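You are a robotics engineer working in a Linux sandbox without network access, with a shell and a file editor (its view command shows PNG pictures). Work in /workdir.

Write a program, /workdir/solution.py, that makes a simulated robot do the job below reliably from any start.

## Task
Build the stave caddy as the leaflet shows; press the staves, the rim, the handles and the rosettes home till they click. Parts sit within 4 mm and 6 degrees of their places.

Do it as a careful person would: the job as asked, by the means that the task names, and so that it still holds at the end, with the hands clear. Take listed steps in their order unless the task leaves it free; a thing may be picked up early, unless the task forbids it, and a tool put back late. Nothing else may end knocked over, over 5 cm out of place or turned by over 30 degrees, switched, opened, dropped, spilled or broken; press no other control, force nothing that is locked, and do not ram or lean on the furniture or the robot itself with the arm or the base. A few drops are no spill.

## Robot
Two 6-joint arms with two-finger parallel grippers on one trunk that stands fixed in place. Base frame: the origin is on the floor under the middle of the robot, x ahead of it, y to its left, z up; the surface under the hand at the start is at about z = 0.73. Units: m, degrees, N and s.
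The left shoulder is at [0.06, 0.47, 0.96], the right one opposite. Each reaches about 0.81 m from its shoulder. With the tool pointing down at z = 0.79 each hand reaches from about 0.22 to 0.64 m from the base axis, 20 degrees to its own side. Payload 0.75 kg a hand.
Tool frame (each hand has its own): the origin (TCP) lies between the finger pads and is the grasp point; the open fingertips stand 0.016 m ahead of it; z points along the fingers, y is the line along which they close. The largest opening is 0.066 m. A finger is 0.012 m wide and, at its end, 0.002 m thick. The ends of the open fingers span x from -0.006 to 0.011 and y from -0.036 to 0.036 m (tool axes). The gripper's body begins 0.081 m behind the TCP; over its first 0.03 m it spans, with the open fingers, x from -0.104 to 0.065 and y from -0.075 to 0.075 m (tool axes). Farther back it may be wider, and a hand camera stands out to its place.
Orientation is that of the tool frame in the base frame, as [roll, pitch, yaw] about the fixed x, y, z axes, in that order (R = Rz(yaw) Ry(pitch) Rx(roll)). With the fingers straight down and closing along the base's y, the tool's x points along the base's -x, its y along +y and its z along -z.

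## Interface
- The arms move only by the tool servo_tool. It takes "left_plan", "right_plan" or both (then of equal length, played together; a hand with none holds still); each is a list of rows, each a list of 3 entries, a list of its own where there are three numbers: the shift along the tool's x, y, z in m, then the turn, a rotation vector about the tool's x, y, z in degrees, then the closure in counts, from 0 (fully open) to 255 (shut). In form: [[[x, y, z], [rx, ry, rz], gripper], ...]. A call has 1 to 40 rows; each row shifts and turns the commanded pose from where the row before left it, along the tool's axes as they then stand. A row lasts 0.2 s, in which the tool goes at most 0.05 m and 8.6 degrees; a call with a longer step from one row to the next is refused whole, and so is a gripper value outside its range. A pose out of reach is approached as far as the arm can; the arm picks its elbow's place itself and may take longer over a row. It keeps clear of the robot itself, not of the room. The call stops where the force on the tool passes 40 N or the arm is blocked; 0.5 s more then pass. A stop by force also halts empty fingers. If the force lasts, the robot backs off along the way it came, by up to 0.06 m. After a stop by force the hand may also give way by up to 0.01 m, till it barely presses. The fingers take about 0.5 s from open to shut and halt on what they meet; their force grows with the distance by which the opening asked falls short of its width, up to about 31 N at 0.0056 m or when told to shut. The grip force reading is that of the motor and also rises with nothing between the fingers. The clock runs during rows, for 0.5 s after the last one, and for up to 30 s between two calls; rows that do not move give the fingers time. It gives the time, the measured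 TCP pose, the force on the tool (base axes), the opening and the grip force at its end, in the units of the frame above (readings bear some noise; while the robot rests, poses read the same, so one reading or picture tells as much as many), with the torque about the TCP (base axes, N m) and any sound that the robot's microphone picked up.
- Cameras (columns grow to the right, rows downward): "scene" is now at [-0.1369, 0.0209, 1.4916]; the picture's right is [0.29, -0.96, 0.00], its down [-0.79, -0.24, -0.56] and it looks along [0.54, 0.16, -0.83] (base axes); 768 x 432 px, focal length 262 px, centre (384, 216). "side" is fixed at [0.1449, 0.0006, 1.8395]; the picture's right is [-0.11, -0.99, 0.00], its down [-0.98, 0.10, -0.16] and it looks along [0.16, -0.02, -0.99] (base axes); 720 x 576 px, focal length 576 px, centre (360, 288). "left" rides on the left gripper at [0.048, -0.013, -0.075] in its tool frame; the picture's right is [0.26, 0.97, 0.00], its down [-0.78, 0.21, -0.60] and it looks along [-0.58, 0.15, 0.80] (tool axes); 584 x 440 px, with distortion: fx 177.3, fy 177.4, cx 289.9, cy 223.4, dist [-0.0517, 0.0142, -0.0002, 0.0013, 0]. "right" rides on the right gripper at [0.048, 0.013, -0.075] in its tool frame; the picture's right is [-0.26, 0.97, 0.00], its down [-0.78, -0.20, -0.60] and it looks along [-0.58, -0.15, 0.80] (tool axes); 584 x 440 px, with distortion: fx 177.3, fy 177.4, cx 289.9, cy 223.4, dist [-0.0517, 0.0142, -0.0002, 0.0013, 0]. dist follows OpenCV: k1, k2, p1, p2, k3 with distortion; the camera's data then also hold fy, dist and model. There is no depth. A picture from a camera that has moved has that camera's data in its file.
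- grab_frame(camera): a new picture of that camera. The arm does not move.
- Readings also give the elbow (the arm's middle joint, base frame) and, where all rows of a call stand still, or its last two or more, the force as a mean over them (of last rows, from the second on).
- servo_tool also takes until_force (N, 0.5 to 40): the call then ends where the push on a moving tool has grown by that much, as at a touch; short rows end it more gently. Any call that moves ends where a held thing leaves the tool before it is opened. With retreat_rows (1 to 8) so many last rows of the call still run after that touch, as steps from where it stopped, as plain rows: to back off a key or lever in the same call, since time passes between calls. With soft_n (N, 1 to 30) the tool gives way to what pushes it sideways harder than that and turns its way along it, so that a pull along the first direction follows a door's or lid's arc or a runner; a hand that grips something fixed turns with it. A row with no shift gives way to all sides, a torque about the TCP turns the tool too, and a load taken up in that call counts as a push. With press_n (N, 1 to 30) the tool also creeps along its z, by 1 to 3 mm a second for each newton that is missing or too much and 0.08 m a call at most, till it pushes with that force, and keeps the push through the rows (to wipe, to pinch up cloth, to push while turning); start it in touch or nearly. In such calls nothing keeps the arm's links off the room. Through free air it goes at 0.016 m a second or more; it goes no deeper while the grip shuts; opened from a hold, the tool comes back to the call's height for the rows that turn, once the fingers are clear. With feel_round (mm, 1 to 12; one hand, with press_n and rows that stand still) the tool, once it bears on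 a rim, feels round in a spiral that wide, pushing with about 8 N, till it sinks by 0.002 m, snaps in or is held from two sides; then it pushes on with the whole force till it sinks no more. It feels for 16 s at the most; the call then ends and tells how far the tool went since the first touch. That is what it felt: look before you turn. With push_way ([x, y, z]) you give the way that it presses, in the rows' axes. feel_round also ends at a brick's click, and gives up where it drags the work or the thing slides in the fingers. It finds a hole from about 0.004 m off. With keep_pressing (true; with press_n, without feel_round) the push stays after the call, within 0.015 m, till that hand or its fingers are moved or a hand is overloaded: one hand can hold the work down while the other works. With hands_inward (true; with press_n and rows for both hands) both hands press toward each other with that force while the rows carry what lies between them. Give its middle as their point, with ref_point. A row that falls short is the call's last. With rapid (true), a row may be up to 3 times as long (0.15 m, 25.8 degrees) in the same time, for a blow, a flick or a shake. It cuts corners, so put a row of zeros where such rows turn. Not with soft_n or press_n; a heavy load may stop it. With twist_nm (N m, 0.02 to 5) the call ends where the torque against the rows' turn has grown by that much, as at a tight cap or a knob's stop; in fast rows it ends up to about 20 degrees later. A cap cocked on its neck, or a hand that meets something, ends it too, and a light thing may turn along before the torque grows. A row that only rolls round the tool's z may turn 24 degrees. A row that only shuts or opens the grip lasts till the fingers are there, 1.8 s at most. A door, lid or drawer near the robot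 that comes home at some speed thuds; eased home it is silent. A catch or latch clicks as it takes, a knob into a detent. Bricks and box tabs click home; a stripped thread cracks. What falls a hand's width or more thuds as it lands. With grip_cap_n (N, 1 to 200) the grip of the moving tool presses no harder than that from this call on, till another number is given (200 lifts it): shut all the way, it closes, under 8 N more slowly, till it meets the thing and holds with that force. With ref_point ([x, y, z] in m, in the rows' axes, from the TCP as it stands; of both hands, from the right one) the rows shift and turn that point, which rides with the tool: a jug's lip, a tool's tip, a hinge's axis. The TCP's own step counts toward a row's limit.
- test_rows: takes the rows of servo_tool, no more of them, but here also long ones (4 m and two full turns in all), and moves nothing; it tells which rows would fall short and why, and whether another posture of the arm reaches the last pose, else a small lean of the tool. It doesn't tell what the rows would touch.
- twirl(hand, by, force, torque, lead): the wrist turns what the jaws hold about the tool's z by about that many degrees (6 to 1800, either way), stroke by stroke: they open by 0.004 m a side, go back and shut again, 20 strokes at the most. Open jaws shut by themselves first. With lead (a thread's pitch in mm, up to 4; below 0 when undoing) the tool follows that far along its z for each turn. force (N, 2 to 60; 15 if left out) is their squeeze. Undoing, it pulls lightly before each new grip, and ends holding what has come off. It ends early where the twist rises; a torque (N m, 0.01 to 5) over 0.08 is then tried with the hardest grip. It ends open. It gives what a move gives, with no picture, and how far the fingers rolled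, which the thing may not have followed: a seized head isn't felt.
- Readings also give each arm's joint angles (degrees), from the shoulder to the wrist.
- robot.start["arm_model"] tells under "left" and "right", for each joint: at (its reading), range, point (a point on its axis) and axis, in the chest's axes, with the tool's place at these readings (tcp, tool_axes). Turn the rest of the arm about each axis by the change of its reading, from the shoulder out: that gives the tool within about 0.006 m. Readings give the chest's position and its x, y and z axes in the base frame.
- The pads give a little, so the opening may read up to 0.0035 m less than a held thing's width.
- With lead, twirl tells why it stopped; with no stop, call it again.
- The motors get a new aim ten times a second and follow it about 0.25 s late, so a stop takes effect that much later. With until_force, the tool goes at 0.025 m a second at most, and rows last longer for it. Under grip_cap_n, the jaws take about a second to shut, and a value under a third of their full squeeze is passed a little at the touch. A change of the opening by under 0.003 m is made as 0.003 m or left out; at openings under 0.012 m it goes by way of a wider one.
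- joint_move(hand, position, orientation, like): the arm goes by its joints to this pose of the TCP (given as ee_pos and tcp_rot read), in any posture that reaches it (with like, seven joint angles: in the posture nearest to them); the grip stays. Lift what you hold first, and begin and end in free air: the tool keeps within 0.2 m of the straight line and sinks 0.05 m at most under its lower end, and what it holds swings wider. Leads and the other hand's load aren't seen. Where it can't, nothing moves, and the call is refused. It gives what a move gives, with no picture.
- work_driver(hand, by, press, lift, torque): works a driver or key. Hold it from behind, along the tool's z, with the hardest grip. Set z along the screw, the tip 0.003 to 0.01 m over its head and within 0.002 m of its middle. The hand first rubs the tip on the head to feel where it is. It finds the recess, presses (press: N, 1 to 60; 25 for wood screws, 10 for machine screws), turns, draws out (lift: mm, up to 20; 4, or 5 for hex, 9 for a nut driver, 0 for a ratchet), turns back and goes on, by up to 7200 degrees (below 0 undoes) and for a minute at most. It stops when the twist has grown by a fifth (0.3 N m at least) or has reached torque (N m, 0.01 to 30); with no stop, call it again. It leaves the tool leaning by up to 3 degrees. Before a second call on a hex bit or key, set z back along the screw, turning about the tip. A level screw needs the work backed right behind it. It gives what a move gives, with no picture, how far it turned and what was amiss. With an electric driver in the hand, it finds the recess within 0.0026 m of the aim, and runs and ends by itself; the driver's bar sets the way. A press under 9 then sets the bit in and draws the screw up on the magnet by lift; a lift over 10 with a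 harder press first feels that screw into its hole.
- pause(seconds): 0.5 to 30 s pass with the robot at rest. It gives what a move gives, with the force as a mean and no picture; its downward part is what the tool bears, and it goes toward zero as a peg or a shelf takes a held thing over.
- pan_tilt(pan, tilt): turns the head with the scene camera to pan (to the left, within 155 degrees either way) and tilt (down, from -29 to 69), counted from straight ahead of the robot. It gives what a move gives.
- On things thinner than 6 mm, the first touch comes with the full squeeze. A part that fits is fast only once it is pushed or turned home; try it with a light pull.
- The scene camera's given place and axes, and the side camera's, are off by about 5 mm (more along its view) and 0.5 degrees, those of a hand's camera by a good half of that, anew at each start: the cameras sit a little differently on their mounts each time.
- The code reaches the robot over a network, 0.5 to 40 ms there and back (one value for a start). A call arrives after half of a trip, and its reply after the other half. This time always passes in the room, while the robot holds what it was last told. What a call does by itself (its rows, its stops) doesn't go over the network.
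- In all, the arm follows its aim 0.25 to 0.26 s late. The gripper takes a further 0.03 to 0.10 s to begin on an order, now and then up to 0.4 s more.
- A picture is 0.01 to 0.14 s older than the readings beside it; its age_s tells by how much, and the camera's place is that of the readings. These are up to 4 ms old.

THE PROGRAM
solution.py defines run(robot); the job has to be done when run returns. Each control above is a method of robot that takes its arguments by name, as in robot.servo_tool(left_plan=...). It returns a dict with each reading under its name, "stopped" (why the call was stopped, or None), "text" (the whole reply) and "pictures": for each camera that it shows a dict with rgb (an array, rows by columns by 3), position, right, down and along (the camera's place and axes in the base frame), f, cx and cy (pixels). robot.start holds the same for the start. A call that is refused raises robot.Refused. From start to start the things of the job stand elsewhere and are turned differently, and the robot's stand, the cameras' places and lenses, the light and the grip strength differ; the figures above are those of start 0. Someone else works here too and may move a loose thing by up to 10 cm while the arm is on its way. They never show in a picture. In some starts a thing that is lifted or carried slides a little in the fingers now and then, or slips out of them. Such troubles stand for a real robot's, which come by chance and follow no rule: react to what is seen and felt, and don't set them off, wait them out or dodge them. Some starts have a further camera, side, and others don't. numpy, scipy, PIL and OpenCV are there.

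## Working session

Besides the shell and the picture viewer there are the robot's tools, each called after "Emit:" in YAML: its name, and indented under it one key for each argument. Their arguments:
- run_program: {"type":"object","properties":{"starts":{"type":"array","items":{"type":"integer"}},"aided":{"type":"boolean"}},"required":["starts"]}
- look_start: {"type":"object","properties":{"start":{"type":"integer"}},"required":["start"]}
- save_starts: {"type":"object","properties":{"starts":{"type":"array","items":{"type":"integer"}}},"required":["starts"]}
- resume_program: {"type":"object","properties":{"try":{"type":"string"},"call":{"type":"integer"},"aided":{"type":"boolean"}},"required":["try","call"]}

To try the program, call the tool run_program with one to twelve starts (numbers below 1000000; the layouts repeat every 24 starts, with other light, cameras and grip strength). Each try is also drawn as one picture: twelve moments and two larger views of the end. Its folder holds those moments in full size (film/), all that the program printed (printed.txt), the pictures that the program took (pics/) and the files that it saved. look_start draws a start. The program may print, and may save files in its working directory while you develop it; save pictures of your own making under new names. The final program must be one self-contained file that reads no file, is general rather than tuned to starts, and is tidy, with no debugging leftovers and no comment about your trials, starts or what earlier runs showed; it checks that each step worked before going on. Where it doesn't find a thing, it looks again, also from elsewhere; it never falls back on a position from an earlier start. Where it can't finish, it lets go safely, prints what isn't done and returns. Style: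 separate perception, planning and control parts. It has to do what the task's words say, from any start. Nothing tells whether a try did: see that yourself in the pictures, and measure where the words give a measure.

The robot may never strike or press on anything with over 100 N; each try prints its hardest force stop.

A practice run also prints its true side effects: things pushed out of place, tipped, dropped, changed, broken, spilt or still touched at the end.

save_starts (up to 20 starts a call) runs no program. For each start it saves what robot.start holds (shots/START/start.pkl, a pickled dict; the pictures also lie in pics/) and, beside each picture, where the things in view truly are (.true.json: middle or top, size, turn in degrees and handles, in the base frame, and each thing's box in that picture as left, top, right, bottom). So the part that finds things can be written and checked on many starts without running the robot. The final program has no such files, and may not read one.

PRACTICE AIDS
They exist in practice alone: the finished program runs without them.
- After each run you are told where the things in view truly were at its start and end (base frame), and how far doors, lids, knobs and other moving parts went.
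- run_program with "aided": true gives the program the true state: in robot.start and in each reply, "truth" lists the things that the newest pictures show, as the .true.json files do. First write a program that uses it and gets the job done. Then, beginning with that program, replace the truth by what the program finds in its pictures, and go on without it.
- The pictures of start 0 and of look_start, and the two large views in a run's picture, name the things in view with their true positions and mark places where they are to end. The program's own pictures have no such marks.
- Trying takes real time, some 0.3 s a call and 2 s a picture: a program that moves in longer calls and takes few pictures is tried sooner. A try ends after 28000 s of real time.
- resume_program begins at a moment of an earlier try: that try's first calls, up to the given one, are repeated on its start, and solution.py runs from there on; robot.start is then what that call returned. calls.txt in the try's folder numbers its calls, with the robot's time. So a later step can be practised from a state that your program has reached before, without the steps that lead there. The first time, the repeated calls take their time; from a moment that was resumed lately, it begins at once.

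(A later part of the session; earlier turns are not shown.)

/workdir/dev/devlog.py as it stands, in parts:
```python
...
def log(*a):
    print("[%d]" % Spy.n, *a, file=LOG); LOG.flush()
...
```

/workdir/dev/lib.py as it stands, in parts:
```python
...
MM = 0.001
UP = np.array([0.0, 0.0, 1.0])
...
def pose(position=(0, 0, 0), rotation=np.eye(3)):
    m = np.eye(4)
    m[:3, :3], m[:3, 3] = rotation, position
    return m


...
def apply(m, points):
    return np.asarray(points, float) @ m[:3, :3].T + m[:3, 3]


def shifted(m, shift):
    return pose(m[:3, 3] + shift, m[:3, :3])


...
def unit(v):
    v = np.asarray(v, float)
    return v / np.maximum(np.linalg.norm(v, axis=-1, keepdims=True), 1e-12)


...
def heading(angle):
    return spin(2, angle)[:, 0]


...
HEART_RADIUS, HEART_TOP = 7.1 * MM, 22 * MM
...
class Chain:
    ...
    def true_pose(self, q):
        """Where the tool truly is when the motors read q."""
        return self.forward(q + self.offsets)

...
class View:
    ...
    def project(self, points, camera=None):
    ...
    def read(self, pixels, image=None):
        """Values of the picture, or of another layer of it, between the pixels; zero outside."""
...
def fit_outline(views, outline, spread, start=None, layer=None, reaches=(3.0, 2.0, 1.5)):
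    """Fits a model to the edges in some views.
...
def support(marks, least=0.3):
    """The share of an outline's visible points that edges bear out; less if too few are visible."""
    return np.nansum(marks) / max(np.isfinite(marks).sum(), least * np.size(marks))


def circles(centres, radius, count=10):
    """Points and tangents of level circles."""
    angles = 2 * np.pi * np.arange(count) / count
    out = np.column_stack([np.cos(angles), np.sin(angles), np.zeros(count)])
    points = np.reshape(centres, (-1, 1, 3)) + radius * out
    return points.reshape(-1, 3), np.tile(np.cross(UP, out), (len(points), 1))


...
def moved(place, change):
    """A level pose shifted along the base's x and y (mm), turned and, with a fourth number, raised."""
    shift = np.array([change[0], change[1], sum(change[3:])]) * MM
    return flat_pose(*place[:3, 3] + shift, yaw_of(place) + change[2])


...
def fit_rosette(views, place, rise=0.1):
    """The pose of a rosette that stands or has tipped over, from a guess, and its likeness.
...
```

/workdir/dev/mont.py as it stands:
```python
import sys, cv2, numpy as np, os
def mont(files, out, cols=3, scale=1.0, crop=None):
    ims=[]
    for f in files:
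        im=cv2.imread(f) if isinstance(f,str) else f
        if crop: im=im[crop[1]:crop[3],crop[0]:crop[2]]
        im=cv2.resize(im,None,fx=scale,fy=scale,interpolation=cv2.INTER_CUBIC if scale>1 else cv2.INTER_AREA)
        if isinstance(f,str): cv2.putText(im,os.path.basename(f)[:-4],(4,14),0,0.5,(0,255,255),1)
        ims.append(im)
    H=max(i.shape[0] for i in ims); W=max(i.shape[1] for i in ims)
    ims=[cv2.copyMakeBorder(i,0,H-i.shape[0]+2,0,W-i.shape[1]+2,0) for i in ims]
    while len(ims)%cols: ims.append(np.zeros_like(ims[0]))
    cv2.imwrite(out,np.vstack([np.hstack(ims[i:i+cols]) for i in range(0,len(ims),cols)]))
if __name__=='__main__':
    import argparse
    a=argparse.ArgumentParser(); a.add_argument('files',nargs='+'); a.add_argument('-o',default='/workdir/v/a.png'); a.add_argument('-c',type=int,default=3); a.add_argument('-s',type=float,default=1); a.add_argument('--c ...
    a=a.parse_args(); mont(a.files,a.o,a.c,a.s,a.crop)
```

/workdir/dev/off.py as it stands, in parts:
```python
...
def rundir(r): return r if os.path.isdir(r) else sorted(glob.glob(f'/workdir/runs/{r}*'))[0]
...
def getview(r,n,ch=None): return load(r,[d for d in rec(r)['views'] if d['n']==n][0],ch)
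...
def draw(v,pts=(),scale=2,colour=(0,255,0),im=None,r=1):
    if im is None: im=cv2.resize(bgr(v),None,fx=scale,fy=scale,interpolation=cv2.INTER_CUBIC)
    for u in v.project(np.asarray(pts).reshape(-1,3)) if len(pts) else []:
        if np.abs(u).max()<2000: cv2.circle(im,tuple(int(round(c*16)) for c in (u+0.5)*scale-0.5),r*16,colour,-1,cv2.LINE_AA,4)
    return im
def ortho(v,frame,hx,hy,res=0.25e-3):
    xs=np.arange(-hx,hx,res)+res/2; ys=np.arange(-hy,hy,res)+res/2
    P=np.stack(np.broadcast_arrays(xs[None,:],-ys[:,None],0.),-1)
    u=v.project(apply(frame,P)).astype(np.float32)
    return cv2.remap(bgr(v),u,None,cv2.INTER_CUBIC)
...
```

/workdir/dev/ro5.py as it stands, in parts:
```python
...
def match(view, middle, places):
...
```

View /workdir/v/a.png

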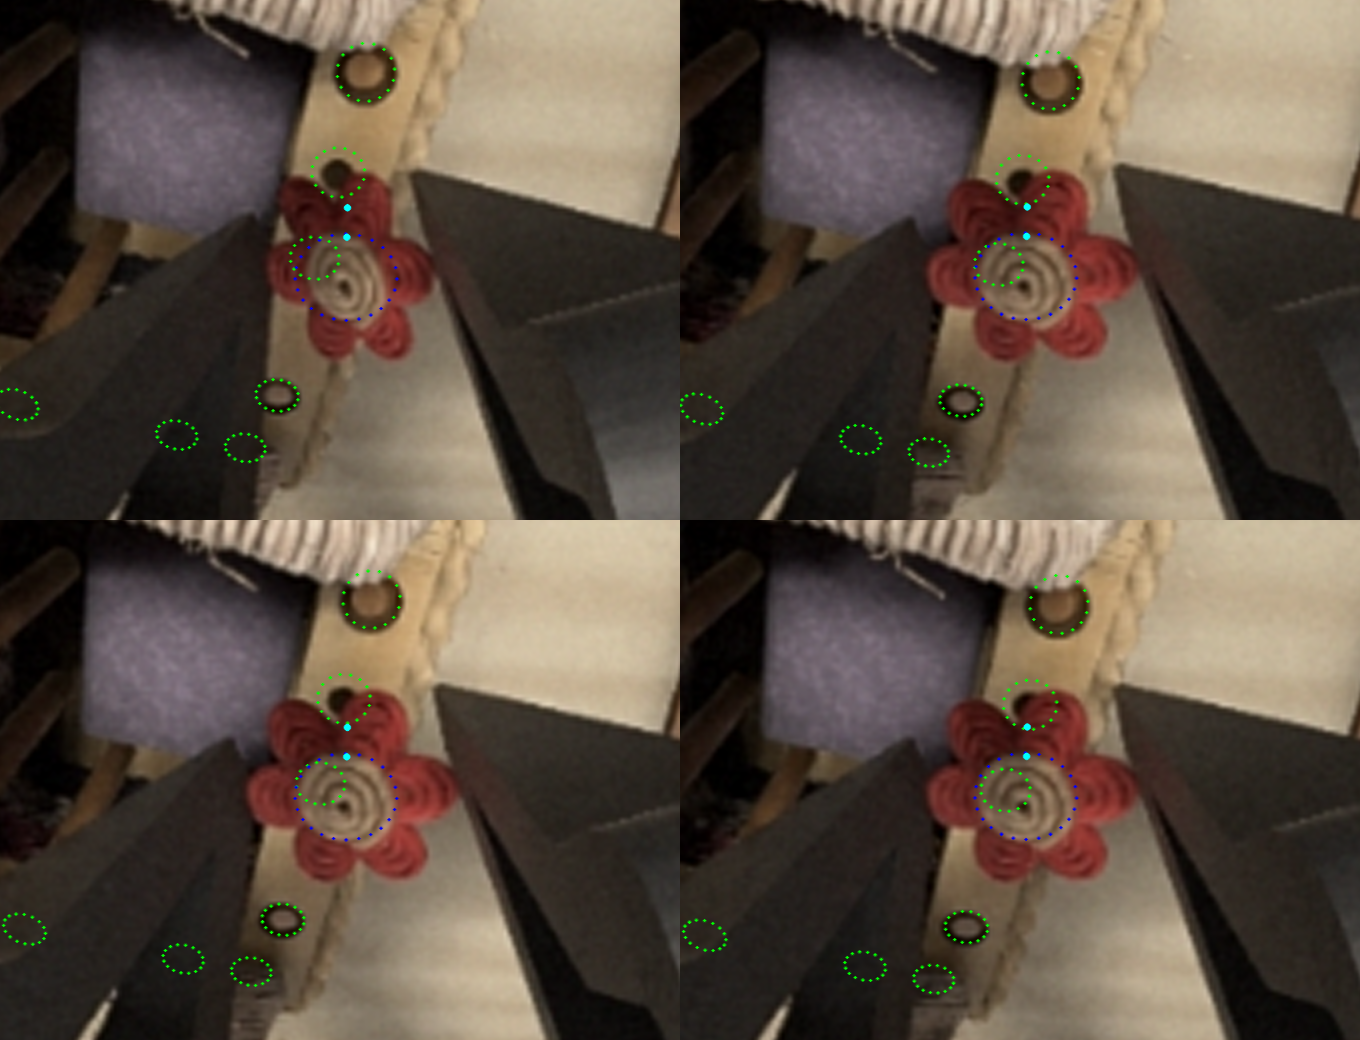

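```bash
cd /workdir/dev; for s in 27 29 32 33 35 40 42 43 44; do echo == $s; grep -E "rosette grip|held rosette|closed|land|try |TROUBLE" /workdir/runs/050_start$s/log.txt | sed -n '/rosette grip/,$p' | cut -c1-150; done
```

```text
== 27
[572] rosette grip 0.883 8.0 8.0
[578] closed 0.023
[583] held rosette [0.2  0.51 9.25] [0.8 0.8]
[585] land [-0.03  0.25  4.97] [ 0.27  0.83 -1.52]
[589] try -0.4 0 [-0.03  0.25  4.97] [ 0.27  0.83 -1.52] [ -0.22   0.4  -10.46] [ 0.8  0.9 -0.4]
[597] rosette grip 0.984 0.0 0.0
[605] closed 0.024
[610] held rosette [-0.21 -0.26 15.87] [0.83 0.83]
[612] land [-0.05  0.62  4.61] [ 0.64  0.42 -0.89]
[617] try -0.4 0 [-0.05  0.62  4.61] [ 0.64  0.42 -0.89] [-0.26 -1.54 -9.42] [-0.3 -1.5 -0.4]
== 29
[755] rosette grip 0.989 0.0 0.0
[762] closed 0.024
[767] held rosette [ 0.16 -0.29 -7.59] [0.83 0.79]
[769] land [-0.2   0.21  4.77] [ 0.24 -0.02 -3.22]
[773] try -0.4 0 [-0.2   0.21  4.77] [ 0.24 -0.02 -3.22] [-1.27 -1.58 -8.5 ] [-0.1 -1.1 -0.3]
[781] rosette grip 0.986 0.0 0.0
[786] closed 0.024
[791] held rosette [-0.44 -0.05  7.65] [0.79 0.79]
[793] land [-0.49 -0.68  4.36] [-1.44  0.09  0.17]
[798] land [-0.56 -0.2   3.79] [-0.45  1.72 -0.71]
[803] try -0.4 0 [-0.56 -0.2   3.79] [-0.45  1.72 -0.71] [-1.1  -0.13 -5.49] [ 1.2  0.4 -1.2]
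== 32
[607] rosette grip 0.888 8.0 8.0
[612] closed 0.023
[617] held rosette [-0.2  -0.22  6.24] [0.71 0.71]
[619] land [ 0.51 -0.31  5.21] [1.05 0.48 0.51]
[621] try -0.4 0 [ 0.51 -0.31  5.21] [1.05 0.48 0.51] [0.88 0.68 1.03] [ 0.6  1.  -0.1]
[623] TROUBLE it has missed its hole
[629] held rosette [ 0.06 -0.16  7.27] [0.71 0.71]
[633] land [-1.12 -0.76  4.5 ] [-0.83  0.6  -0.61]
[638] try -0.4 0 [-1.12 -0.76  4.5 ] [-0.83  0.6  -0.61] [-0.98  0.66 -5.7 ] [ 1.3  2.4 -2.1]
[666] rosette grip 0.982 0.0 0.0
[672] closed 0.024
[677] held rosette [ 0.04 -0.29 10.37] [0.79 0.79]
[679] land [-0.32  0.52  4.77] [ 0.06  1.06 -0.52]
[684] try -0.4 0 [-0.32  0.52  4.77] [ 0.06  1.06 -0.52] [-0.78  0.24 -5.65] [ 0.3  0.4 -0.9]
== 33
[600] rosette grip 0.991 0.0 0.0
[605] closed 0.024
[610] held rosette [ 0.43 -0.04  6.8 ] [0.79 0.79]
[612] land [ 0.63 -0.27  4.61] [1.58 0.68 3.05]
[617] land [-0.05  0.2   4.52] [0.56 1.03 3.04]
[620] try -0.4 0 [-0.05  0.2   4.52] [0.56 1.03 3.04] [-0.28  0.2   3.15] [-0.1  1.3 -0.3]
[622] TROUBLE it has missed its hole
[628] held rosette [-0.09 -0.08  6.72] [0.79 0.79]
[631] land [-0.36 -0.84  4.1 ] [1.16 0.71 3.15]
[633] try -0.4 0 [-0.36 -0.84  4.1 ] [1.16 0.71 3.15] [0.86 0.5  3.17] [-0.8  0.  -0.5]
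[635] TROUBLE it has missed its hole
[641] held rosette [-0.08 -0.04  6.76] [0.79 0.79]
[645] land [-0.02  0.68  6.44] [0.94 1.24 2.88]
[650] land [0.59 0.38 5.94] [-0.83  1.01  0.74]
[653] try -1.9 0 [0.59 0.38 5.94] [-0.83  1.01  0.74] [-2.38 -0.38 -3.09] [ 0.7  0.9 -1. ]
[672] rosette grip 0.899 8.0 8.0
[678] closed 0.024
[683] held rosette [1.01 0.2  7.73] [0.71 0.71]
[686] land [ 0.14 -0.22  4.25] [1.1  3.44 4.02]
[691] land [-0.06  0.2   3.95] [-0.41  1.2   1.24]
[694] try -0.4 0 [-0.06  0.2   3.95] [-0.41  1.2   1.24] [-1.24  0.24 -1.19] [3.3 2.8 1.9]
== 35
[747] rosette grip 0.987 0.0 0.0
[754] closed 0.024
[759] held rosette [-0.73  0.18 -4.12] [0.75 0.75]
[761] land [ 0.05 -0.32  3.7 ] [ 0.35  0.01 -2.77]
[766] try -0.4 0 [ 0.05 -0.32  3.7 ] [ 0.35  0.01 -2.77] [ -0.21  -0.93 -11.77] [ 0.7 -0.2  1.1]
[774] rosette grip 0.984 0.0 0.0
[779] closed 0.024
[784] held rosette [ 0.01 -0.43 11.99] [0.88 0.88]
[786] land [-0.43  0.44  4.33] [-0.05  0.3  -2.43]
[790] try -0.4 0 [-0.43  0.44  4.33] [-0.05  0.3  -2.43] [-0.36  0.09 -5.9 ] [-0.6 -1.6 -1.7]
== 40
[675] rosette grip 0.984 0.0 0.0
[681] closed 0.024
[686] held rosette [ 0.32  0.36 16.22] [0.88 0.88]
[689] land [ 0.03 -0.83  3.95] [ 1.52  2.22 -0.21]
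[692] land [ 0.16 -0.19  4.85] [ 1.48  1.81 -0.33]
[697] land [0.73 1.08 5.78] [ 1.33  1.78 -0.32]
[699] land [ 0.23 -0.02  5.45] [ 1.03  2.31 -0.02]
[703] try -0.4 0 [ 0.23 -0.02  5.45] [ 1.03  2.31 -0.02] [-0.17  1.61 -0.11] [1.5 1.2 0.1]
[705] TROUBLE it has missed its hole
[711] held rosette [-0.09  0.48 16.13] [0.83 0.83]
[713] land [0.51 0.49 4.27] [ 0.96  1.45 -0.31]
[718] land [ 0.27 -0.23  4.55] [-0.01  0.56 -1.73]
[723] try -0.4 0 [ 0.27 -0.23  4.55] [-0.01  0.56 -1.73] [ -0.32  -0.4  -10.75] [ 0.5  1.9 -1.4]
[731] rosette grip 0.527 32.0 20.0
[739] closed 0.024
[744] held rosette [ 1.98  0.32 14.97] [0.75 0.75]
[746] land [-0.82 -0.2   4.97] [ 1.03  0.21 -2.31]
[751] try -0.4 0 [-0.82 -0.2   4.97] [ 1.03  0.21 -2.31] [  0.72  -1.03 -11.26] [0.6 0.8 0.1]
== 42
[560] rosette grip 0.906 8.0 8.0
[565] closed 0.024
[570] held rosette [0.63 0.81 5.55] [0.96 0.96]
[574] land [ 0.04 -0.41  4.85] [0.29 1.08 2.61]
[576] try -0.4 0 [ 0.04 -0.41  4.85] [0.29 1.08 2.61] [-0.38  0.53  2.6 ] [0.4 0.  0.1]
[578] TROUBLE it has missed its hole
[584] held rosette [-0.02  0.83  7.77] [0.92 0.92]
[586] land [0.32 0.29 4.28] [0.22 0.19 2.47]
[590] try -0.4 0 [0.32 0.29 4.28] [0.22 0.19 2.47] [-0.84 -0.92 -6.96] [-0.3  1.1 -1.8]
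[598] rosette grip 0.896 8.0 8.0
[603] closed 0.024
[608] held rosette [-0.87  0.42 17.64] [0.75 0.75]
[612] land [0.39 0.25 4.78] [ 0.3   0.57 -0.91]
[616] try -0.4 0 [0.39 0.25 4.78] [ 0.3   0.57 -0.91] [-0.05  0.12 -5.52] [1.3 3.1 1.3]
== 43
[643] rosette grip 0.966 0.0 0.0
[649] closed 0.024
[654] held rosette [-0.13 -0.25  7.95] [0.79 0.79]
[657] land [0.41 0.35 4.6 ] [-0.24  1.13  0.12]
[662] try -0.4 0 [0.41 0.35 4.6 ] [-0.24  1.13  0.12] [-0.26  1.03 -4.41] [ 0.5  0.6 -2.5]
[707] rosette grip -0.743 24.0 28.0
[710] TROUBLE the right arm fell short
[741] rosette grip -0.748 24.0 28.0
[743] TROUBLE the right arm fell short
[774] rosette grip -0.745 24.0 28.0
[779] TROUBLE the right arm fell short
[808] rosette grip -0.743 24.0 28.0
[810] TROUBLE the right arm fell short
[847] rosette grip -0.745 24.0 28.0
[848] TROUBLE the right arm fell short
[877] rosette grip -0.743 24.0 28.0
[879] TROUBLE the right arm fell short
[914] rosette grip -0.743 24.0 28.0
[918] TROUBLE the right arm fell short
== 44
[637] rosette grip 0.983 0.0 0.0
[642] closed 0.024
[647] held rosette [-0.01  0.42 -4.47] [0.75 0.75]
[651] land [-0.05  0.43  5.52] [-0.14  0.09 -0.69]
[655] try -0.4 0 [-0.05  0.43  5.52] [-0.14  0.09 -0.69] [-0.23 -0.18 -4.97] [ 0.  -0.1 -0.9]
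[679] rosette grip -0.124 32.0 20.0
[685] closed 0.024
[690] held rosette [ 2.68  0.66 17.44] [0.46 0.54]
[692] land [ 0.36 -0.79  4.89] [-0.25  0.89 -0.15]
[694] try -0.4 0 [ 0.36 -0.79  4.89] [-0.25  0.89 -0.15] [ 0.01 -0.41  0.  ] [ 1.1 -1.1 -0.8]
[696] TROUBLE it has missed its hole
[702] held rosette [ 0.12  0.65 17.65] [0.58 0.58]
[704] land [ 0.17 -0.62  4.56] [ 0.59  0.78 -0.32]
[707] try -0.4 0 [ 0.17 -0.62  4.56] [ 0.59  0.78 -0.32] [-0.26 -1.21 -0.15] [ 0.  -0.6 -0.6]
[709] TROUBLE it has missed its hole
[715] held rosette [ 0.04  0.72 17.56] [0.58 0.58]
[719] land [-0.51 -1.09  3.86] [-1.2  -0.37 -1.89]
[724] try -1.9 0 [-0.51 -1.09  3.86] [-1.2  -0.37 -1.89] [-1.99 -1.94 -6.8 ] [-0.5  0.4 -1.4]
```

```bash
cd /workdir/dev; cat > r39b.py <<'EOF'
from off import *
cases=[('27',583,'ok'),('27',610,'ok'),('29',767,'ok'),('29',791,'ok'),('32',617,'miss'),('32',677,'ok'),('33',610,'miss'),('33',641,'ok-1.9'),('35',759,'ok'),('35',784,'ok'),('40',686,'miss'),('42',570,'miss z'),('43',654,'ok'),('44',647,'ok'),('44',690,'miss'),('39',666,'miss'),('39',680,'miss'),('39',751,'miss')]
ims=[]
for s,n,t in cases:
    v=getview('050_start'+s,n)
    tool=v.chain.true_pose(v.joints)
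    im=draw(v,[],scale=4)
    c=(v.project(apply(tool,np.array([[0,0,0.008]])))[0]*4).astype(int)
    im=im[c[1]-150:c[1]+150,c[0]-130:c[0]+130].copy()
    cv2.putText(im,'%s %d %s w%.1f'%(s,n,t,v.width*1000),(3,15),0,0.5,(0,255,0),1)
    ims.append(im)
cv2.imwrite('/workdir/v/a.png',np.vstack([np.hstack(ims[i:i+6]) for i in (0,6,12)]))
EOF
python r39b.py
```

```text
(no output)
```

View /workdir/v/a.png

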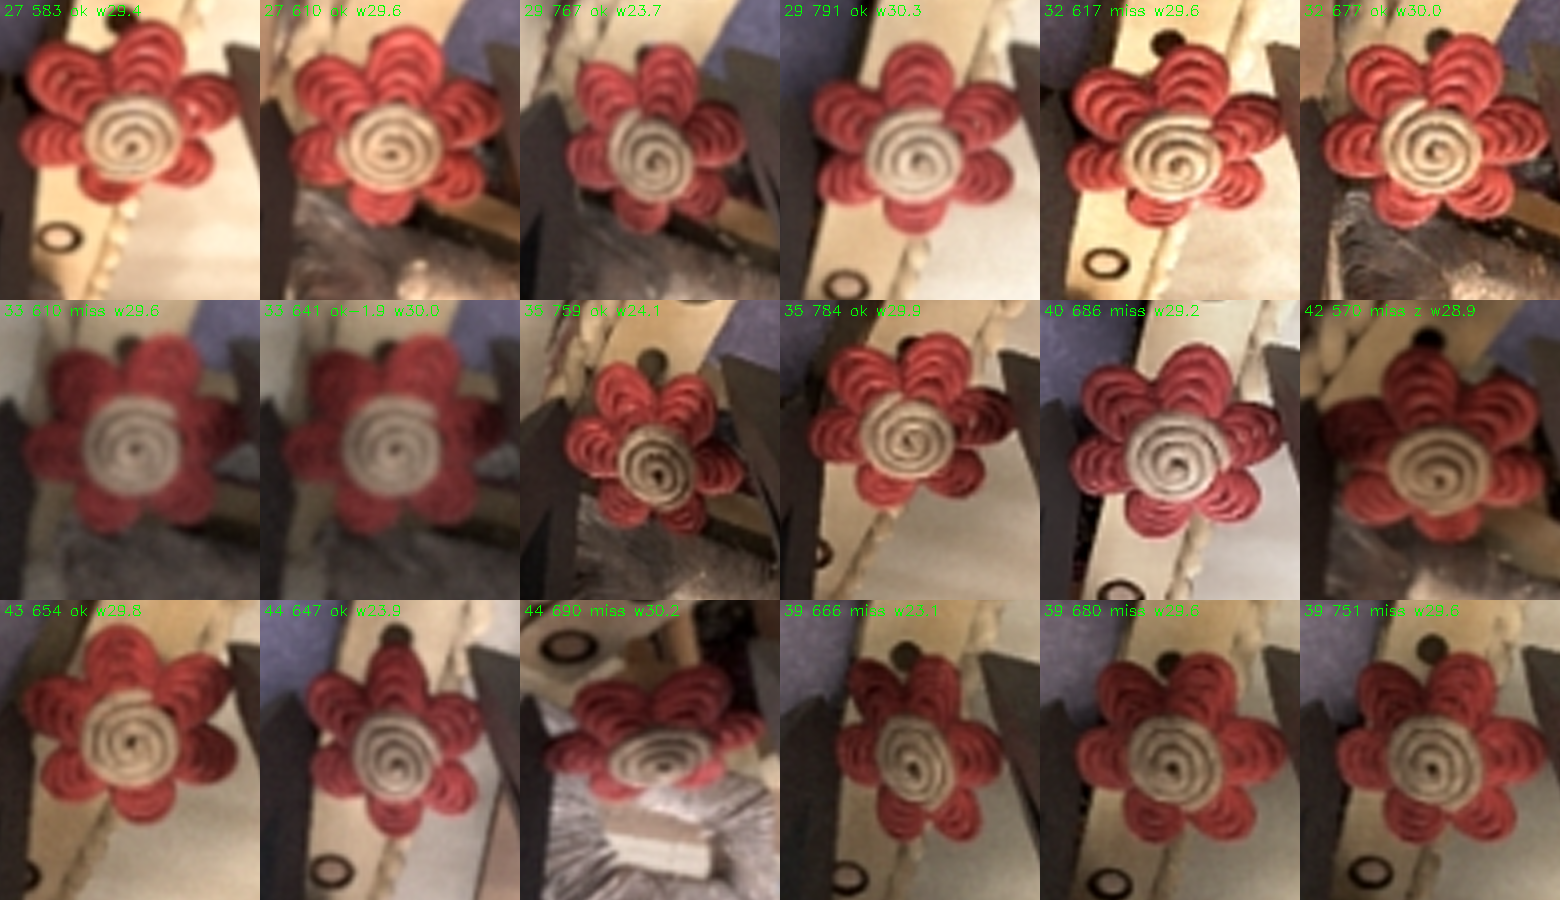

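```bash
cd /workdir/dev; cat src/40_edges*; cat src/20_view*
```

```text
# ======================================================================================
# Perception: outlines
# ======================================================================================

def edge_strength(view, points, tangents):
    """How clearly an edge runs through each point along its tangent (-1 to 1), and whether it shows."""
    if "edges" not in view.cache:
        fine = cv2.resize(np.log(view.rgb + 25), None, fx=2, fy=2, interpolation=cv2.INTER_CUBIC)
        fine = cv2.GaussianBlur(fine, (0, 0), 0.9)
        gx, gy = cv2.Sobel(fine, cv2.CV_32F, 1, 0) / 4, cv2.Sobel(fine, cv2.CV_32F, 0, 1) / 4
        view.cache["edges"] = np.dstack([(gx * gx).mean(2), (gx * gy).mean(2), (gy * gy).mean(2)])
    pixels = view.project(points)
    tx, ty = np.moveaxis(unit(view.project(points + tangents * MM) - pixels), -1, 0)
    xx, xy, yy = np.moveaxis(view.read(2 * pixels + 0.5, view.cache["edges"]), -1, 0)
    along = np.sqrt(np.maximum(xx * tx * tx + 2 * xy * tx * ty + yy * ty * ty, 0))
    across = np.sqrt(np.maximum(xx + yy - along * along, 0))
    shown = view.read(pixels, view.free) > 0.99
    return shown * (across - along) / (across + 0.06), shown


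def cord_edges(view, centres, tangents, radius, flat=None):
    """Edge strengths on both sides of a round cord, or of one drawn out by the vector flat."""
    side = unit(np.cross(tangents, centres - view.eye))
    offset = radius * side
    if flat is not None:
        offset = offset + np.sign((side * flat).sum(-1, keepdims=True)) * flat
    return edge_strength(view, np.stack([centres + offset, centres - offset]), tangents)


def rod_score(views, feet, tops, count=8):
    """How clearly the views show both sides of staves that run from these feet to these tops."""
    shares = np.linspace(0, 1, count)[:, None]
    centres = feet[..., None, :] + shares * (tops - feet)[..., None, :]
    total, weight = 0.0, 0.0
    for view in views:
        strength, shown = cord_edges(view, centres, unit(tops - feet)[..., None, :], STAVE_RADIUS)
        sides = strength.sum(-1)
        total = total + 0.5 * sides.mean(0) + 0.5 * sides.min(0)
        weight = weight + shown.sum(-1).mean(0)
    return total / np.maximum(weight, 0.7 * count)


def standing_score(views, places, low, high):
    """rod_score for upright staves, between two heights."""
    flat = np.asarray(places)[..., :3] * [1, 1, 0]
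    return rod_score(views, flat + low * UP, flat + high * UP)


def climb(score, start, steps, rounds=5):
    """Searches ever finer grids about the best parameters so far; returns them and their score."""
    best, steps = np.array(start, float), np.array(steps, float)
    reach = range(-2, 3) if len(best) <= 3 else range(-1, 2)
    grid = np.array(list(itertools.product(reach, repeat=len(best))))
    for _ in range(rounds):
        trials = best + grid * steps
        scores = score(trials)
        best, steps = trials[scores.argmax()], steps * (0.5 if len(best) <= 3 else 0.7)
    return best, scores.max()


def laid_out(trials, points, shift=True):
    """A model's points (or, without shift, its directions) for each trial of x, y and yaw."""
    turned = (points[:, 0] + 1j * points[:, 1]) * np.exp(1j * np.radians(trials[:, 2:3]))
    if shift:
        turned = turned + trials[:, :1] + 1j * trials[:, 1:2]
    return np.stack([turned.real, turned.imag, np.broadcast_to(points[:, 2], turned.shape)], -1)


def trial_of(place):
    return np.array([place[0, 3], place[1, 3], yaw_of(place)])


class Chart:
    """A grid on a level plane, for looking at the table from straight above."""

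    def __init__(self, middle, half, z, cell):
        self.cell = cell
        steps = np.arange(-round(half / cell), round(half / cell) + 1) * cell
        self.points = np.stack(np.broadcast_arrays(middle[0] + steps[None, :], middle[1] + steps[:, None], z), -1)

    def of(self, view, layer=None):
        return view.read(view.project(self.points), layer)

    def stencil(self, paint, half, yaw):
        """A small chart of a model, turned by yaw; paint gives its value at a model's x and y."""
        steps = np.arange(-round(half / self.cell), round(half / self.cell) + 1) * self.cell
        local = (steps[None, :] + 1j * steps[:, None]) * np.exp(-1j * np.radians(yaw))
        return paint(local.real, local.imag).astype(np.float32)

    def matches(self, layer, paint, half, yaws, count, apart):
        """The best places (x, y, yaw, score) of a stencil on a layer, no two closer than apart."""
        layer = layer.astype(np.float32)
        maps = np.array([cv2.filter2D(layer, -1, self.stencil(paint, half, yaw), borderType=cv2.BORDER_CONSTANT)
                         for yaw in yaws])
        best, which, found = maps.max(0), maps.argmax(0), []
        for _ in range(count):
            cell = np.unravel_index(best.argmax(), best.shape)
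            found.append((*self.points[cell][:2], yaws[which[cell]], best[cell]))
            best[np.linalg.norm(self.points - self.points[cell], axis=2) < apart] = -np.inf
        return found


def box_distance(x, y, half_x, half_y, radius=0.0):
    """Distance beyond the outline of a rectangle with rounded corners; negative inside."""
    dx, dy = np.abs(x) - half_x + radius, np.abs(y) - half_y + radius
    return np.hypot(np.maximum(dx, 0), np.maximum(dy, 0)) + np.minimum(np.maximum(dx, dy), 0) - radius


def trace(view, points, tangents, image, reach):
    """The edges next to an outline: their pixels, normals and weights; NaN weighs what is hidden."""
    pixels = view.project(points)
    normals = unit(view.project(points + tangents * MM) - pixels)[:, ::-1] * [1, -1]
    steps = np.arange(-reach - 1.25, reach + 1.26, 0.25)
    profiles = view.read(pixels[:, None] + normals[:, None] * steps[:, None], image).reshape(len(points), len(steps), -1)
    slopes, steps = np.sqrt(np.mean((profiles[:, 8:] - profiles[:, :-8]) ** 2, axis=2)), steps[4:-4]
    peaks = (slopes[:, 1:-1] >= slopes[:, :-2]) & (slopes[:, 1:-1] >= slopes[:, 2:])
    ranks = peaks * slopes[:, 1:-1] * np.exp(-(steps[1:-1] / reach) ** 2)
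    best, rows = ranks.argmax(1) + 1, np.arange(len(points))
    before, top, after = (slopes[rows, best + k] for k in (-1, 0, 1))
    offsets = steps[best] + 0.125 * np.clip((after - before) / np.maximum(2 * top - before - after, 1e-6), -1, 1)
    weights = (ranks.max(1) > 0) * np.clip((top - 5) / 15, 0, 1)
    shown = view.read(pixels, view.free) > 0.99
    return pixels + normals * offsets[:, None], normals, np.where(shown, weights, np.nan)


def fit_outline(views, outline, spread, start=None, layer=None, reaches=(3.0, 2.0, 1.5)):
    """Fits a model to the edges in some views.

    outline(parameters, eye) gives the model's points and tangents; each parameter is expected
    within its spread of zero. Returns the parameters, and for each view and point how well an
    edge bears it out (0 to 1; NaN where it is hidden).
    """
    spread = np.array(spread, float)
    x = np.zeros(len(spread)) if start is None else start / spread
    images = [view.rgb if layer is None else layer(view) for view in views]

    def misses(x):
        return np.array([((view.project(outline(x * spread, view.eye)[0]) - edge) * normal).sum(1)
                         for view, (edge, normal, _) in zip(views, traces)])

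    for reach in reaches:
        traces = [trace(view, *outline(x * spread, view.eye), image, reach) for view, image in zip(views, images)]
        weights = np.array([t[2] for t in traces])
        x = gauss_newton(lambda x: np.r_[(soften(misses(x), 0.15 * reach) * np.nan_to_num(weights)).ravel(),
                                         soften(x, 1.0)], x, 3)
    return x * spread, weights * (np.abs(misses(x)) < 0.8)


def support(marks, least=0.3):
    """The share of an outline's visible points that edges bear out; less if too few are visible."""
    return np.nansum(marks) / max(np.isfinite(marks).sum(), least * np.size(marks))


def circles(centres, radius, count=10):
    """Points and tangents of level circles."""
    angles = 2 * np.pi * np.arange(count) / count
    out = np.column_stack([np.cos(angles), np.sin(angles), np.zeros(count)])
    points = np.reshape(centres, (-1, 1, 3)) + radius * out
    return points.reshape(-1, 3), np.tile(np.cross(UP, out), (len(points), 1))


def box_sides(half_x, half_y, inset, count):
    """Points along a rectangle's four sides, short of its corners, and their outward normals."""
    points, normals = [], []
    for angle, (out, along) in zip((0, 90, 180, 270), itertools.cycle([(half_x, half_y), (half_y, half_x)])):
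        points += [out * heading(angle) + s * heading(angle + 90) for s in np.linspace(inset - along, along - inset, count)]
        normals += [heading(angle)] * count
    return np.array(points), np.array(normals)


ANY_LEVEL = (10, 10, 10, 10)


def moved(place, change):
    """A level pose shifted along the base's x and y (mm), turned and, with a fourth number, raised."""
    shift = np.array([change[0], change[1], sum(change[3:])]) * MM
    return flat_pose(*place[:3, 3] + shift, yaw_of(place) + change[2])


def fit_load(view, tool, load, outline, reaches=(3, 2, 1.5)):
    """The pose in the tool frame of a part that may have slid or swung in the fingers, and its support.

    outline(pose, eye) gives the part's points and tangents.
    """
    def moved_outline(change, eye):
        return outline(nudged(tool, change) @ load, eye)

    trials = np.array([(x, 0, z, 0, swing, 0) for x in range(-8, 9, 2) for z in range(-4, 11, 2) for swing in range(-16, 17, 2)])
    points, tangents = np.swapaxes([moved_outline(trial, view.eye) for trial in trials], 0, 1)
    starts = [np.zeros(6), trials[edge_strength(view, points, tangents)[0].mean(1).argmax()]]
    fits = [fit_outline([view], moved_outline, (3, 1, 3, 3, 5, 2), start, reaches=reaches) for start in starts]
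    change, marks = max(fits, key=lambda fit: support(fit[1]))
    note("load", change, [support(f[1]) for f in fits])
    return nudged(np.eye(4), change) @ load, support(marks)

# ======================================================================================
# Perception: pictures
# ======================================================================================

class View:
    """A picture with its lens and the pose of its camera."""

    def __init__(self, picture, camera=None, joints=None, width=None):
        self.rgb = np.asarray(picture["rgb"], np.float32)
        self.focal = np.array([picture["f"], picture.get("fy", picture["f"])], float)
        self.centre = np.array([picture["cx"], picture["cy"]], float)
        self.dist = np.array(picture.get("dist", np.zeros(5)), float)
        if camera is None:
            axes = np.column_stack([picture["right"], picture["down"], picture["along"]])
            camera = pose(picture["position"], Rotation.from_matrix(axes).as_matrix())
        self.camera, self.joints, self.width = camera, joints, width
        self.free = np.ones(self.rgb.shape[:2], np.float32)
        self.cache = {}

    @property
    def eye(self):
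        return self.camera[:3, 3]

    def project(self, points, camera=None):
        camera = self.camera if camera is None else camera
        p = (np.asarray(points) - camera[:3, 3]) @ camera[:3, :3]
        depth = np.maximum(p[..., 2], 1e-4)
        x, y = p[..., 0] / depth, p[..., 1] / depth
        k1, k2, p1, p2, _ = self.dist
        r2 = np.minimum(x * x + y * y, 6.0)
        k = 1 + k1 * r2 + k2 * r2 * r2
        u = x * k + 2 * p1 * x * y + p2 * (r2 + 2 * x * x)
        v = y * k + p1 * (r2 + 2 * y * y) + 2 * p2 * x * y
        return np.stack([u, v], -1) * self.focal + self.centre

    def rays(self, pixels):
        matrix = np.array([[self.focal[0], 0, self.centre[0]], [0, self.focal[1], self.centre[1]], [0, 0, 1]])
        pixels = np.asarray(pixels, float)
        flat = cv2.undistortPoints(pixels.reshape(-1, 1, 2), matrix, self.dist)[:, 0]
        rays = unit(np.column_stack([flat, np.ones(len(flat))])) @ self.camera[:3, :3].T
        return rays.reshape(pixels.shape[:-1] + (3,))

    def on_level(self, pixels, z):
        """The points at height z that these pixels show."""
        rays = self.rays(pixels)
        return self.eye + rays * ((z - self.eye[2]) / np.minimum(rays[..., 2], -1e-3))[..., None]

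    def read(self, pixels, image=None):
        """Values of the picture, or of another layer of it, between the pixels; zero outside."""
        pixels = np.asarray(pixels)
        count = pixels.size // 2
        flat = np.zeros((-(-count // 1024) * 1024, 2), np.float32)
        flat[:count] = np.clip(pixels.reshape(-1, 2), -1e4, 1e4)
        image = self.rgb if image is None else image
        values = cv2.remap(image, flat.reshape(-1, 1024, 2), None, cv2.INTER_LINEAR)
        return values.reshape((-1,) + image.shape[2:])[:count].reshape(pixels.shape[:-1] + image.shape[2:])

    def shows(self, points):
        """Which points lie in the picture and clear of the fingers."""
        return self.read(self.project(points), self.free) > 0.99

    def hide(self, corners, camera=None):
        """Marks what a convex body with these corners hides; its part behind the lens is cut off."""
        camera = self.camera if camera is None else camera
        depth = (corners - camera[:3, 3]) @ camera[:3, 2] - 2 * MM
        cuts = [corners[a] + (corners[b] - corners[a]) * depth[a] / (depth[a] - depth[b])
                for a in np.flatnonzero(depth > 0) for b in np.flatnonzero(depth <= 0)]
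        if depth.max() > 0:
            pixels = self.project(np.vstack([corners[depth > 0], *cuts]), camera)
            cv2.fillConvexPoly(self.free, cv2.convexHull(np.round(pixels).astype(np.int32)), 0)

    def shrunk(self, factor):
        """A coarser copy of the view, in which the grain of a near thing no longer shows."""
        view = copy.copy(self)
        view.rgb, view.free = (cv2.resize(layer, None, fx=1 / factor, fy=1 / factor, interpolation=cv2.INTER_AREA)
                               for layer in (self.rgb, self.free))
        view.focal, view.centre, view.cache = self.focal / factor, (self.centre + 0.5) / factor - 0.5, {}
        return view

    def riding_with(self, other):
        """A copy of the view for looking at what is held: nothing is hidden, and its camera is where the other's is."""
        view = copy.copy(self)
        view.free, view.camera = np.ones_like(self.free), other.camera
        return view

    def behind(self, bodies):
        """A copy of the view in which these convex bodies hide what lies behind them."""
        view = copy.copy(self)
        view.free = self.free.copy()
        for corners in bodies:
            view.hide(corners)
        return view


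def gauss_newton(residuals, start, rounds=6, step=1e-3):
    """Least squares for small, well-scaled problems."""
    x = np.array(start, float)
    for _ in range(rounds):
        r = residuals(x)
        jacobian = np.column_stack([(residuals(x + step * e) - r) / step for e in np.eye(len(x))])
        change = np.linalg.lstsq(jacobian, -r, rcond=None)[0]
        x += change
        if np.abs(change).max() < 2e-3:
            break
    return x


def soften(errors, scale):
    """Errors in units of scale, with the large ones made to count little."""
    e = errors / scale
    return np.sign(e) * 2 * np.sqrt(np.log1p(e * e / 4))


# ======================================================================================
# Perception: the hand's own fingers
# ======================================================================================

# Outline edges of the finger on the tool's +y side, from its inner face (mm), the side on
# which the background lies, and the number of points to check on each.
FINGER_EDGES = [((9.36, 5.30, 9.38), (16.54, 20.48, -26.12), 1, 12),
                ((2.68, 0.08, 16.89), (-2.10, 0.08, 16.43), -1, 5),
                ((-5.12, 0.93, 7.83), (-23.49, 6.00, -43.57), -1, 14)]
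FINGER_HULLS = [[(7.5, 0, 18), (7.5, 3, 18), (-6, 0, 18), (-6, 3, 18), (18, 23, -28), (18, 4, -28),
                 (-30, 6, -58), (-30, 30, -58)],
                [(19, 4, -28), (19, 24, -28), (25, 6, -37), (25, 28, -37), (27, 6, -48), (27, 30, -48),
                 (-30, 6, -58), (-30, 45, -58), (25, 6, -68), (25, 45, -68)]]
MOUNT_SPREAD = np.array([3.0, 3.0, 3.0, 0.3, 0.3, 0.3])


def finger_outline(view, mount, shifts=np.zeros(3)):
    """Pixels on the outline of both fingers, and the normals that point to the background."""
    pixels, normals = [], []
    for side in (-1, 1):
        for a, b, outward, count in FINGER_EDGES:
            points = (np.linspace(a, b, count) * MM + [0, view.width / 2, 0]) * [1, side, 1]
            u = view.project(points - shifts[..., None, :], mount)
            t = unit(np.gradient(u, axis=-2))
            pixels.append(u)
            normals.append(t[..., ::-1] * [1, -1] * outward * side)
    return np.concatenate(pixels, -2), np.concatenate(normals, -2)


def mask_fingers(view, mount):
    """Marks what the fingers and the gripper's body hide."""
    for side, hull in itertools.product((-1, 1), FINGER_HULLS):
        view.hide((np.array(hull) * MM + [0, view.width / 2, 0]) * [1, side, 1], mount)
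    view.free[345:] = 0
    view.free = cv2.erode(view.free, np.ones((3, 3), np.uint8))


def sight_fingers(chain, views):
    """The mount error that the open fingers show, and their measured outline."""
    view = views[0]
    light = np.mean([v.rgb.max(2) for v in views], axis=0)
    shifts = np.array(list(itertools.product(range(-11, 12), repeat=3)), float)
    u, n = finger_outline(view, chain.nominal_mount, shifts * MM)
    outside = np.minimum(view.read(u + 1.5 * n, light), view.read(u + 5 * n, light))
    scores = np.clip(outside - view.read(u - 1.5 * n, light), -60, 90).sum(1)
    fits = []
    for _ in range(4):
        best = shifts[scores.argmax()]
        scores[np.linalg.norm(shifts - best, axis=1) < 4] = -np.inf
        error = np.r_[best, 0, 0, 0]
        for reach in (2.5, 1.5, 1.0):
            outline = trace_fingers(view, chain.mount(error), light, reach)
            error = gauss_newton(lambda e: np.r_[finger_errors(chain, outline, e), e / MOUNT_SPREAD], error, 3)
        close = np.abs(finger_errors(chain, outline, error)) < 1.5
        fits.append((outline[2][close].sum(), error, outline))
    return max(fits, key=lambda f: f[0])[1:]


def trace_fingers(view, mount, light, reach):
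    """The dark-to-light edges next to the expected outline, and a weight for each."""
    u, n = finger_outline(view, mount)
    steps = np.arange(-reach - 2, reach + 2.01, 0.25)
    profiles = view.read(u[:, None] + n[:, None] * steps[:, None], light)
    first = (profiles[:, 12:-4] - profiles[:, 4:-12]).argmax(1)
    windows = np.array([p[k:k + 17] for p, k in zip(profiles, first)])
    low, high = windows[:, :2].mean(1), windows[:, -2:].mean(1)
    share = np.clip((high[:, None] - windows) / np.maximum(high - low, 1)[:, None], 0, 1)
    edge = u + n * (steps[first] + 0.25 * (share.sum(1) - 0.5))[:, None]
    return view, edge, np.clip((high - low - 25) / 40, 0, 1)


def finger_errors(chain, outline, mount_error):
    view, edge, weight = outline
    u, n = finger_outline(view, chain.mount(mount_error))
    return soften(((edge - u) * n).sum(1), 0.25) * weight
```

```bash
cd /workdir/dev; cat > r39c.py <<'EOF'
from off import *
import re
ims=[]
for s in ('27','29','32','35','40','43'):
    r='050_start'+s
    L=open(rundir(r)+'/log.txt').read().split('\n')
    l=[l for l in L if re.match(r'\[\d+\] rosette \[',l)][0]
    p=np.array([float(x) for x in l.split('[')[2].split(']')[0].split()])*MM
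    n=int(re.match(r'\[(\d+)\]',[l for l in L if 'rosette again' in l][0]).group(1))
    v=getview(r,n)
    place,lk=fit_rosette([v],pose(p))
    print(s,n,place[:3,3]/MM,lk,np.linalg.norm(v.eye-place[:3,3]),np.degrees(np.arccos(unit(v.eye-place[:3,3])[2])))
    im=ortho(v,shifted(place,0.016*UP),0.02,0.02,0.1e-3)
    for rr in (50,100,150): cv2.circle(im,(200,200),rr,(0,255,0),1)
    ims.append(im)
cv2.imwrite('/workdir/v/a.png',np.vstack([np.hstack(ims[:3]),np.hstack(ims[3:])]))
EOF
python r39c.py
```

```text
27 574 [ 385.89 -354.86  736.27] 0.589465888321227 0.14444959394667556 24.277008643445768
29 757 [ 465.01 -418.41  739.47] 0.7412762250654673 0.14705327897640696 19.742412332690048
32 609 [ 404.26 -196.26  739.1 ] 0.5968129128189329 0.14206899058754677 23.645603602335832
35 749 [ 395.36 -292.35  734.09] 0.6696053784351353 0.15405803944043067 22.02034784158888
40 677 [ 478.74 -303.99  737.36] 0.7237561535178416 0.15002085024123957 19.569420980176975
43 645 [ 469.81 -280.95  738.67] 0.5807887906132615 0.1465972858978323 18.511954480174
```

View /workdir/v/a.png

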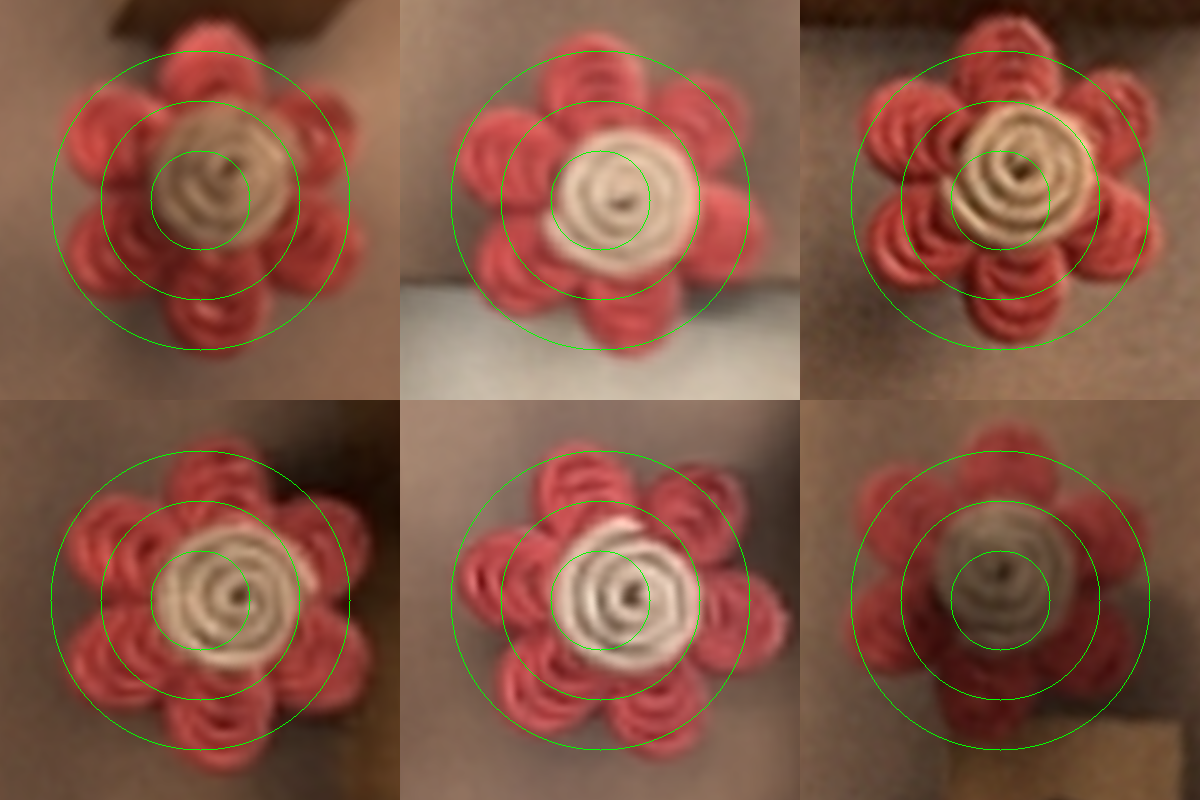

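```bash
cd /workdir/dev; cat > r39d.py <<'EOF'
from off import *
import re
def outl(R,r,h,hr=HEART_RADIUS):
    P=[];T=[]
    for a in range(0,360,60):
        for b in np.linspace(-70,70,7):
            P.append(R*heading(a)+r*heading(a+b)+h*UP); T.append(heading(a+b+90))
    p,t=circles(HEART_TOP*UP,hr,24)
    return np.vstack([P,p]),np.vstack([T,t])
ims=[]
for s in ('27','29','32','33','35','39','40','42','43','44'):
    r='050_start'+s
    L=open(rundir(r)+'/log.txt').read().split('\n')
    l=[l for l in L if re.match(r'\[\d+\] rosette \[',l)][0]
    p=np.array([float(x) for x in l.split('[')[2].split(']')[0].split()])*MM
    n=int(re.match(r'\[(\d+)\]',[l for l in L if 'rosette again' in l][0]).group(1))
    v=getview(r,n)
    place,lk=fit_rosette([v],pose(p))
    def o(c,eye):
        P,T=outl((11.4+c[3])*MM,(5+c[4])*MM,(19+c[5])*MM,HEART_RADIUS+c[6]*MM); m=moved(place,c[:3]); return apply(m,P),T@m[:3,:3].T
    fits=[fit_outline([v],o,(2,2,60,1,1,3,1),np.array([0,0,a,0,0,0,0.]),redness,(3,2,1.5)) for a in range(-30,30,10)]
    c,m=max(fits,key=lambda f:support(f[1]))
    print(s,c,support(m))
EOF
python r39d.py
```

```text
27 [  0.34  -0.09 -28.78  -0.06  -0.44  -1.39   0.26] 0.9049175146854285
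29 [ -0.03   0.21 -20.8   -0.52  -0.09  -1.12   0.07] 0.9242424242424242
32 [ -0.61   0.28 -27.28  -0.46  -0.46   0.56   0.34] 0.8763546221184008
33 [  0.04   0.65 -35.2   -0.82  -0.5    1.78   0.46] 0.8787878787878788
35 [  0.05  -0.25 -29.76  -0.09   0.34   1.46   0.18] 0.7878787878787878
39 [-0.02  0.24 11.83  0.32 -0.94  2.32  0.38] 0.7121212121212122
40 [  0.02  -0.22 -11.56  -0.77   0.02   1.23   0.13] 0.9242424242424242
42 [ 0.27 -0.47  5.34 -0.46 -0.25 -0.41  0.35] 0.8787878787878788
43 [ -0.53   0.06 -36.3   -0.68  -0.47   0.97   0.17] 0.8787878787878788
44 [  0.08   0.16 -20.71  -0.67  -0.05   1.39   0.32] 0.8636363636363636
```

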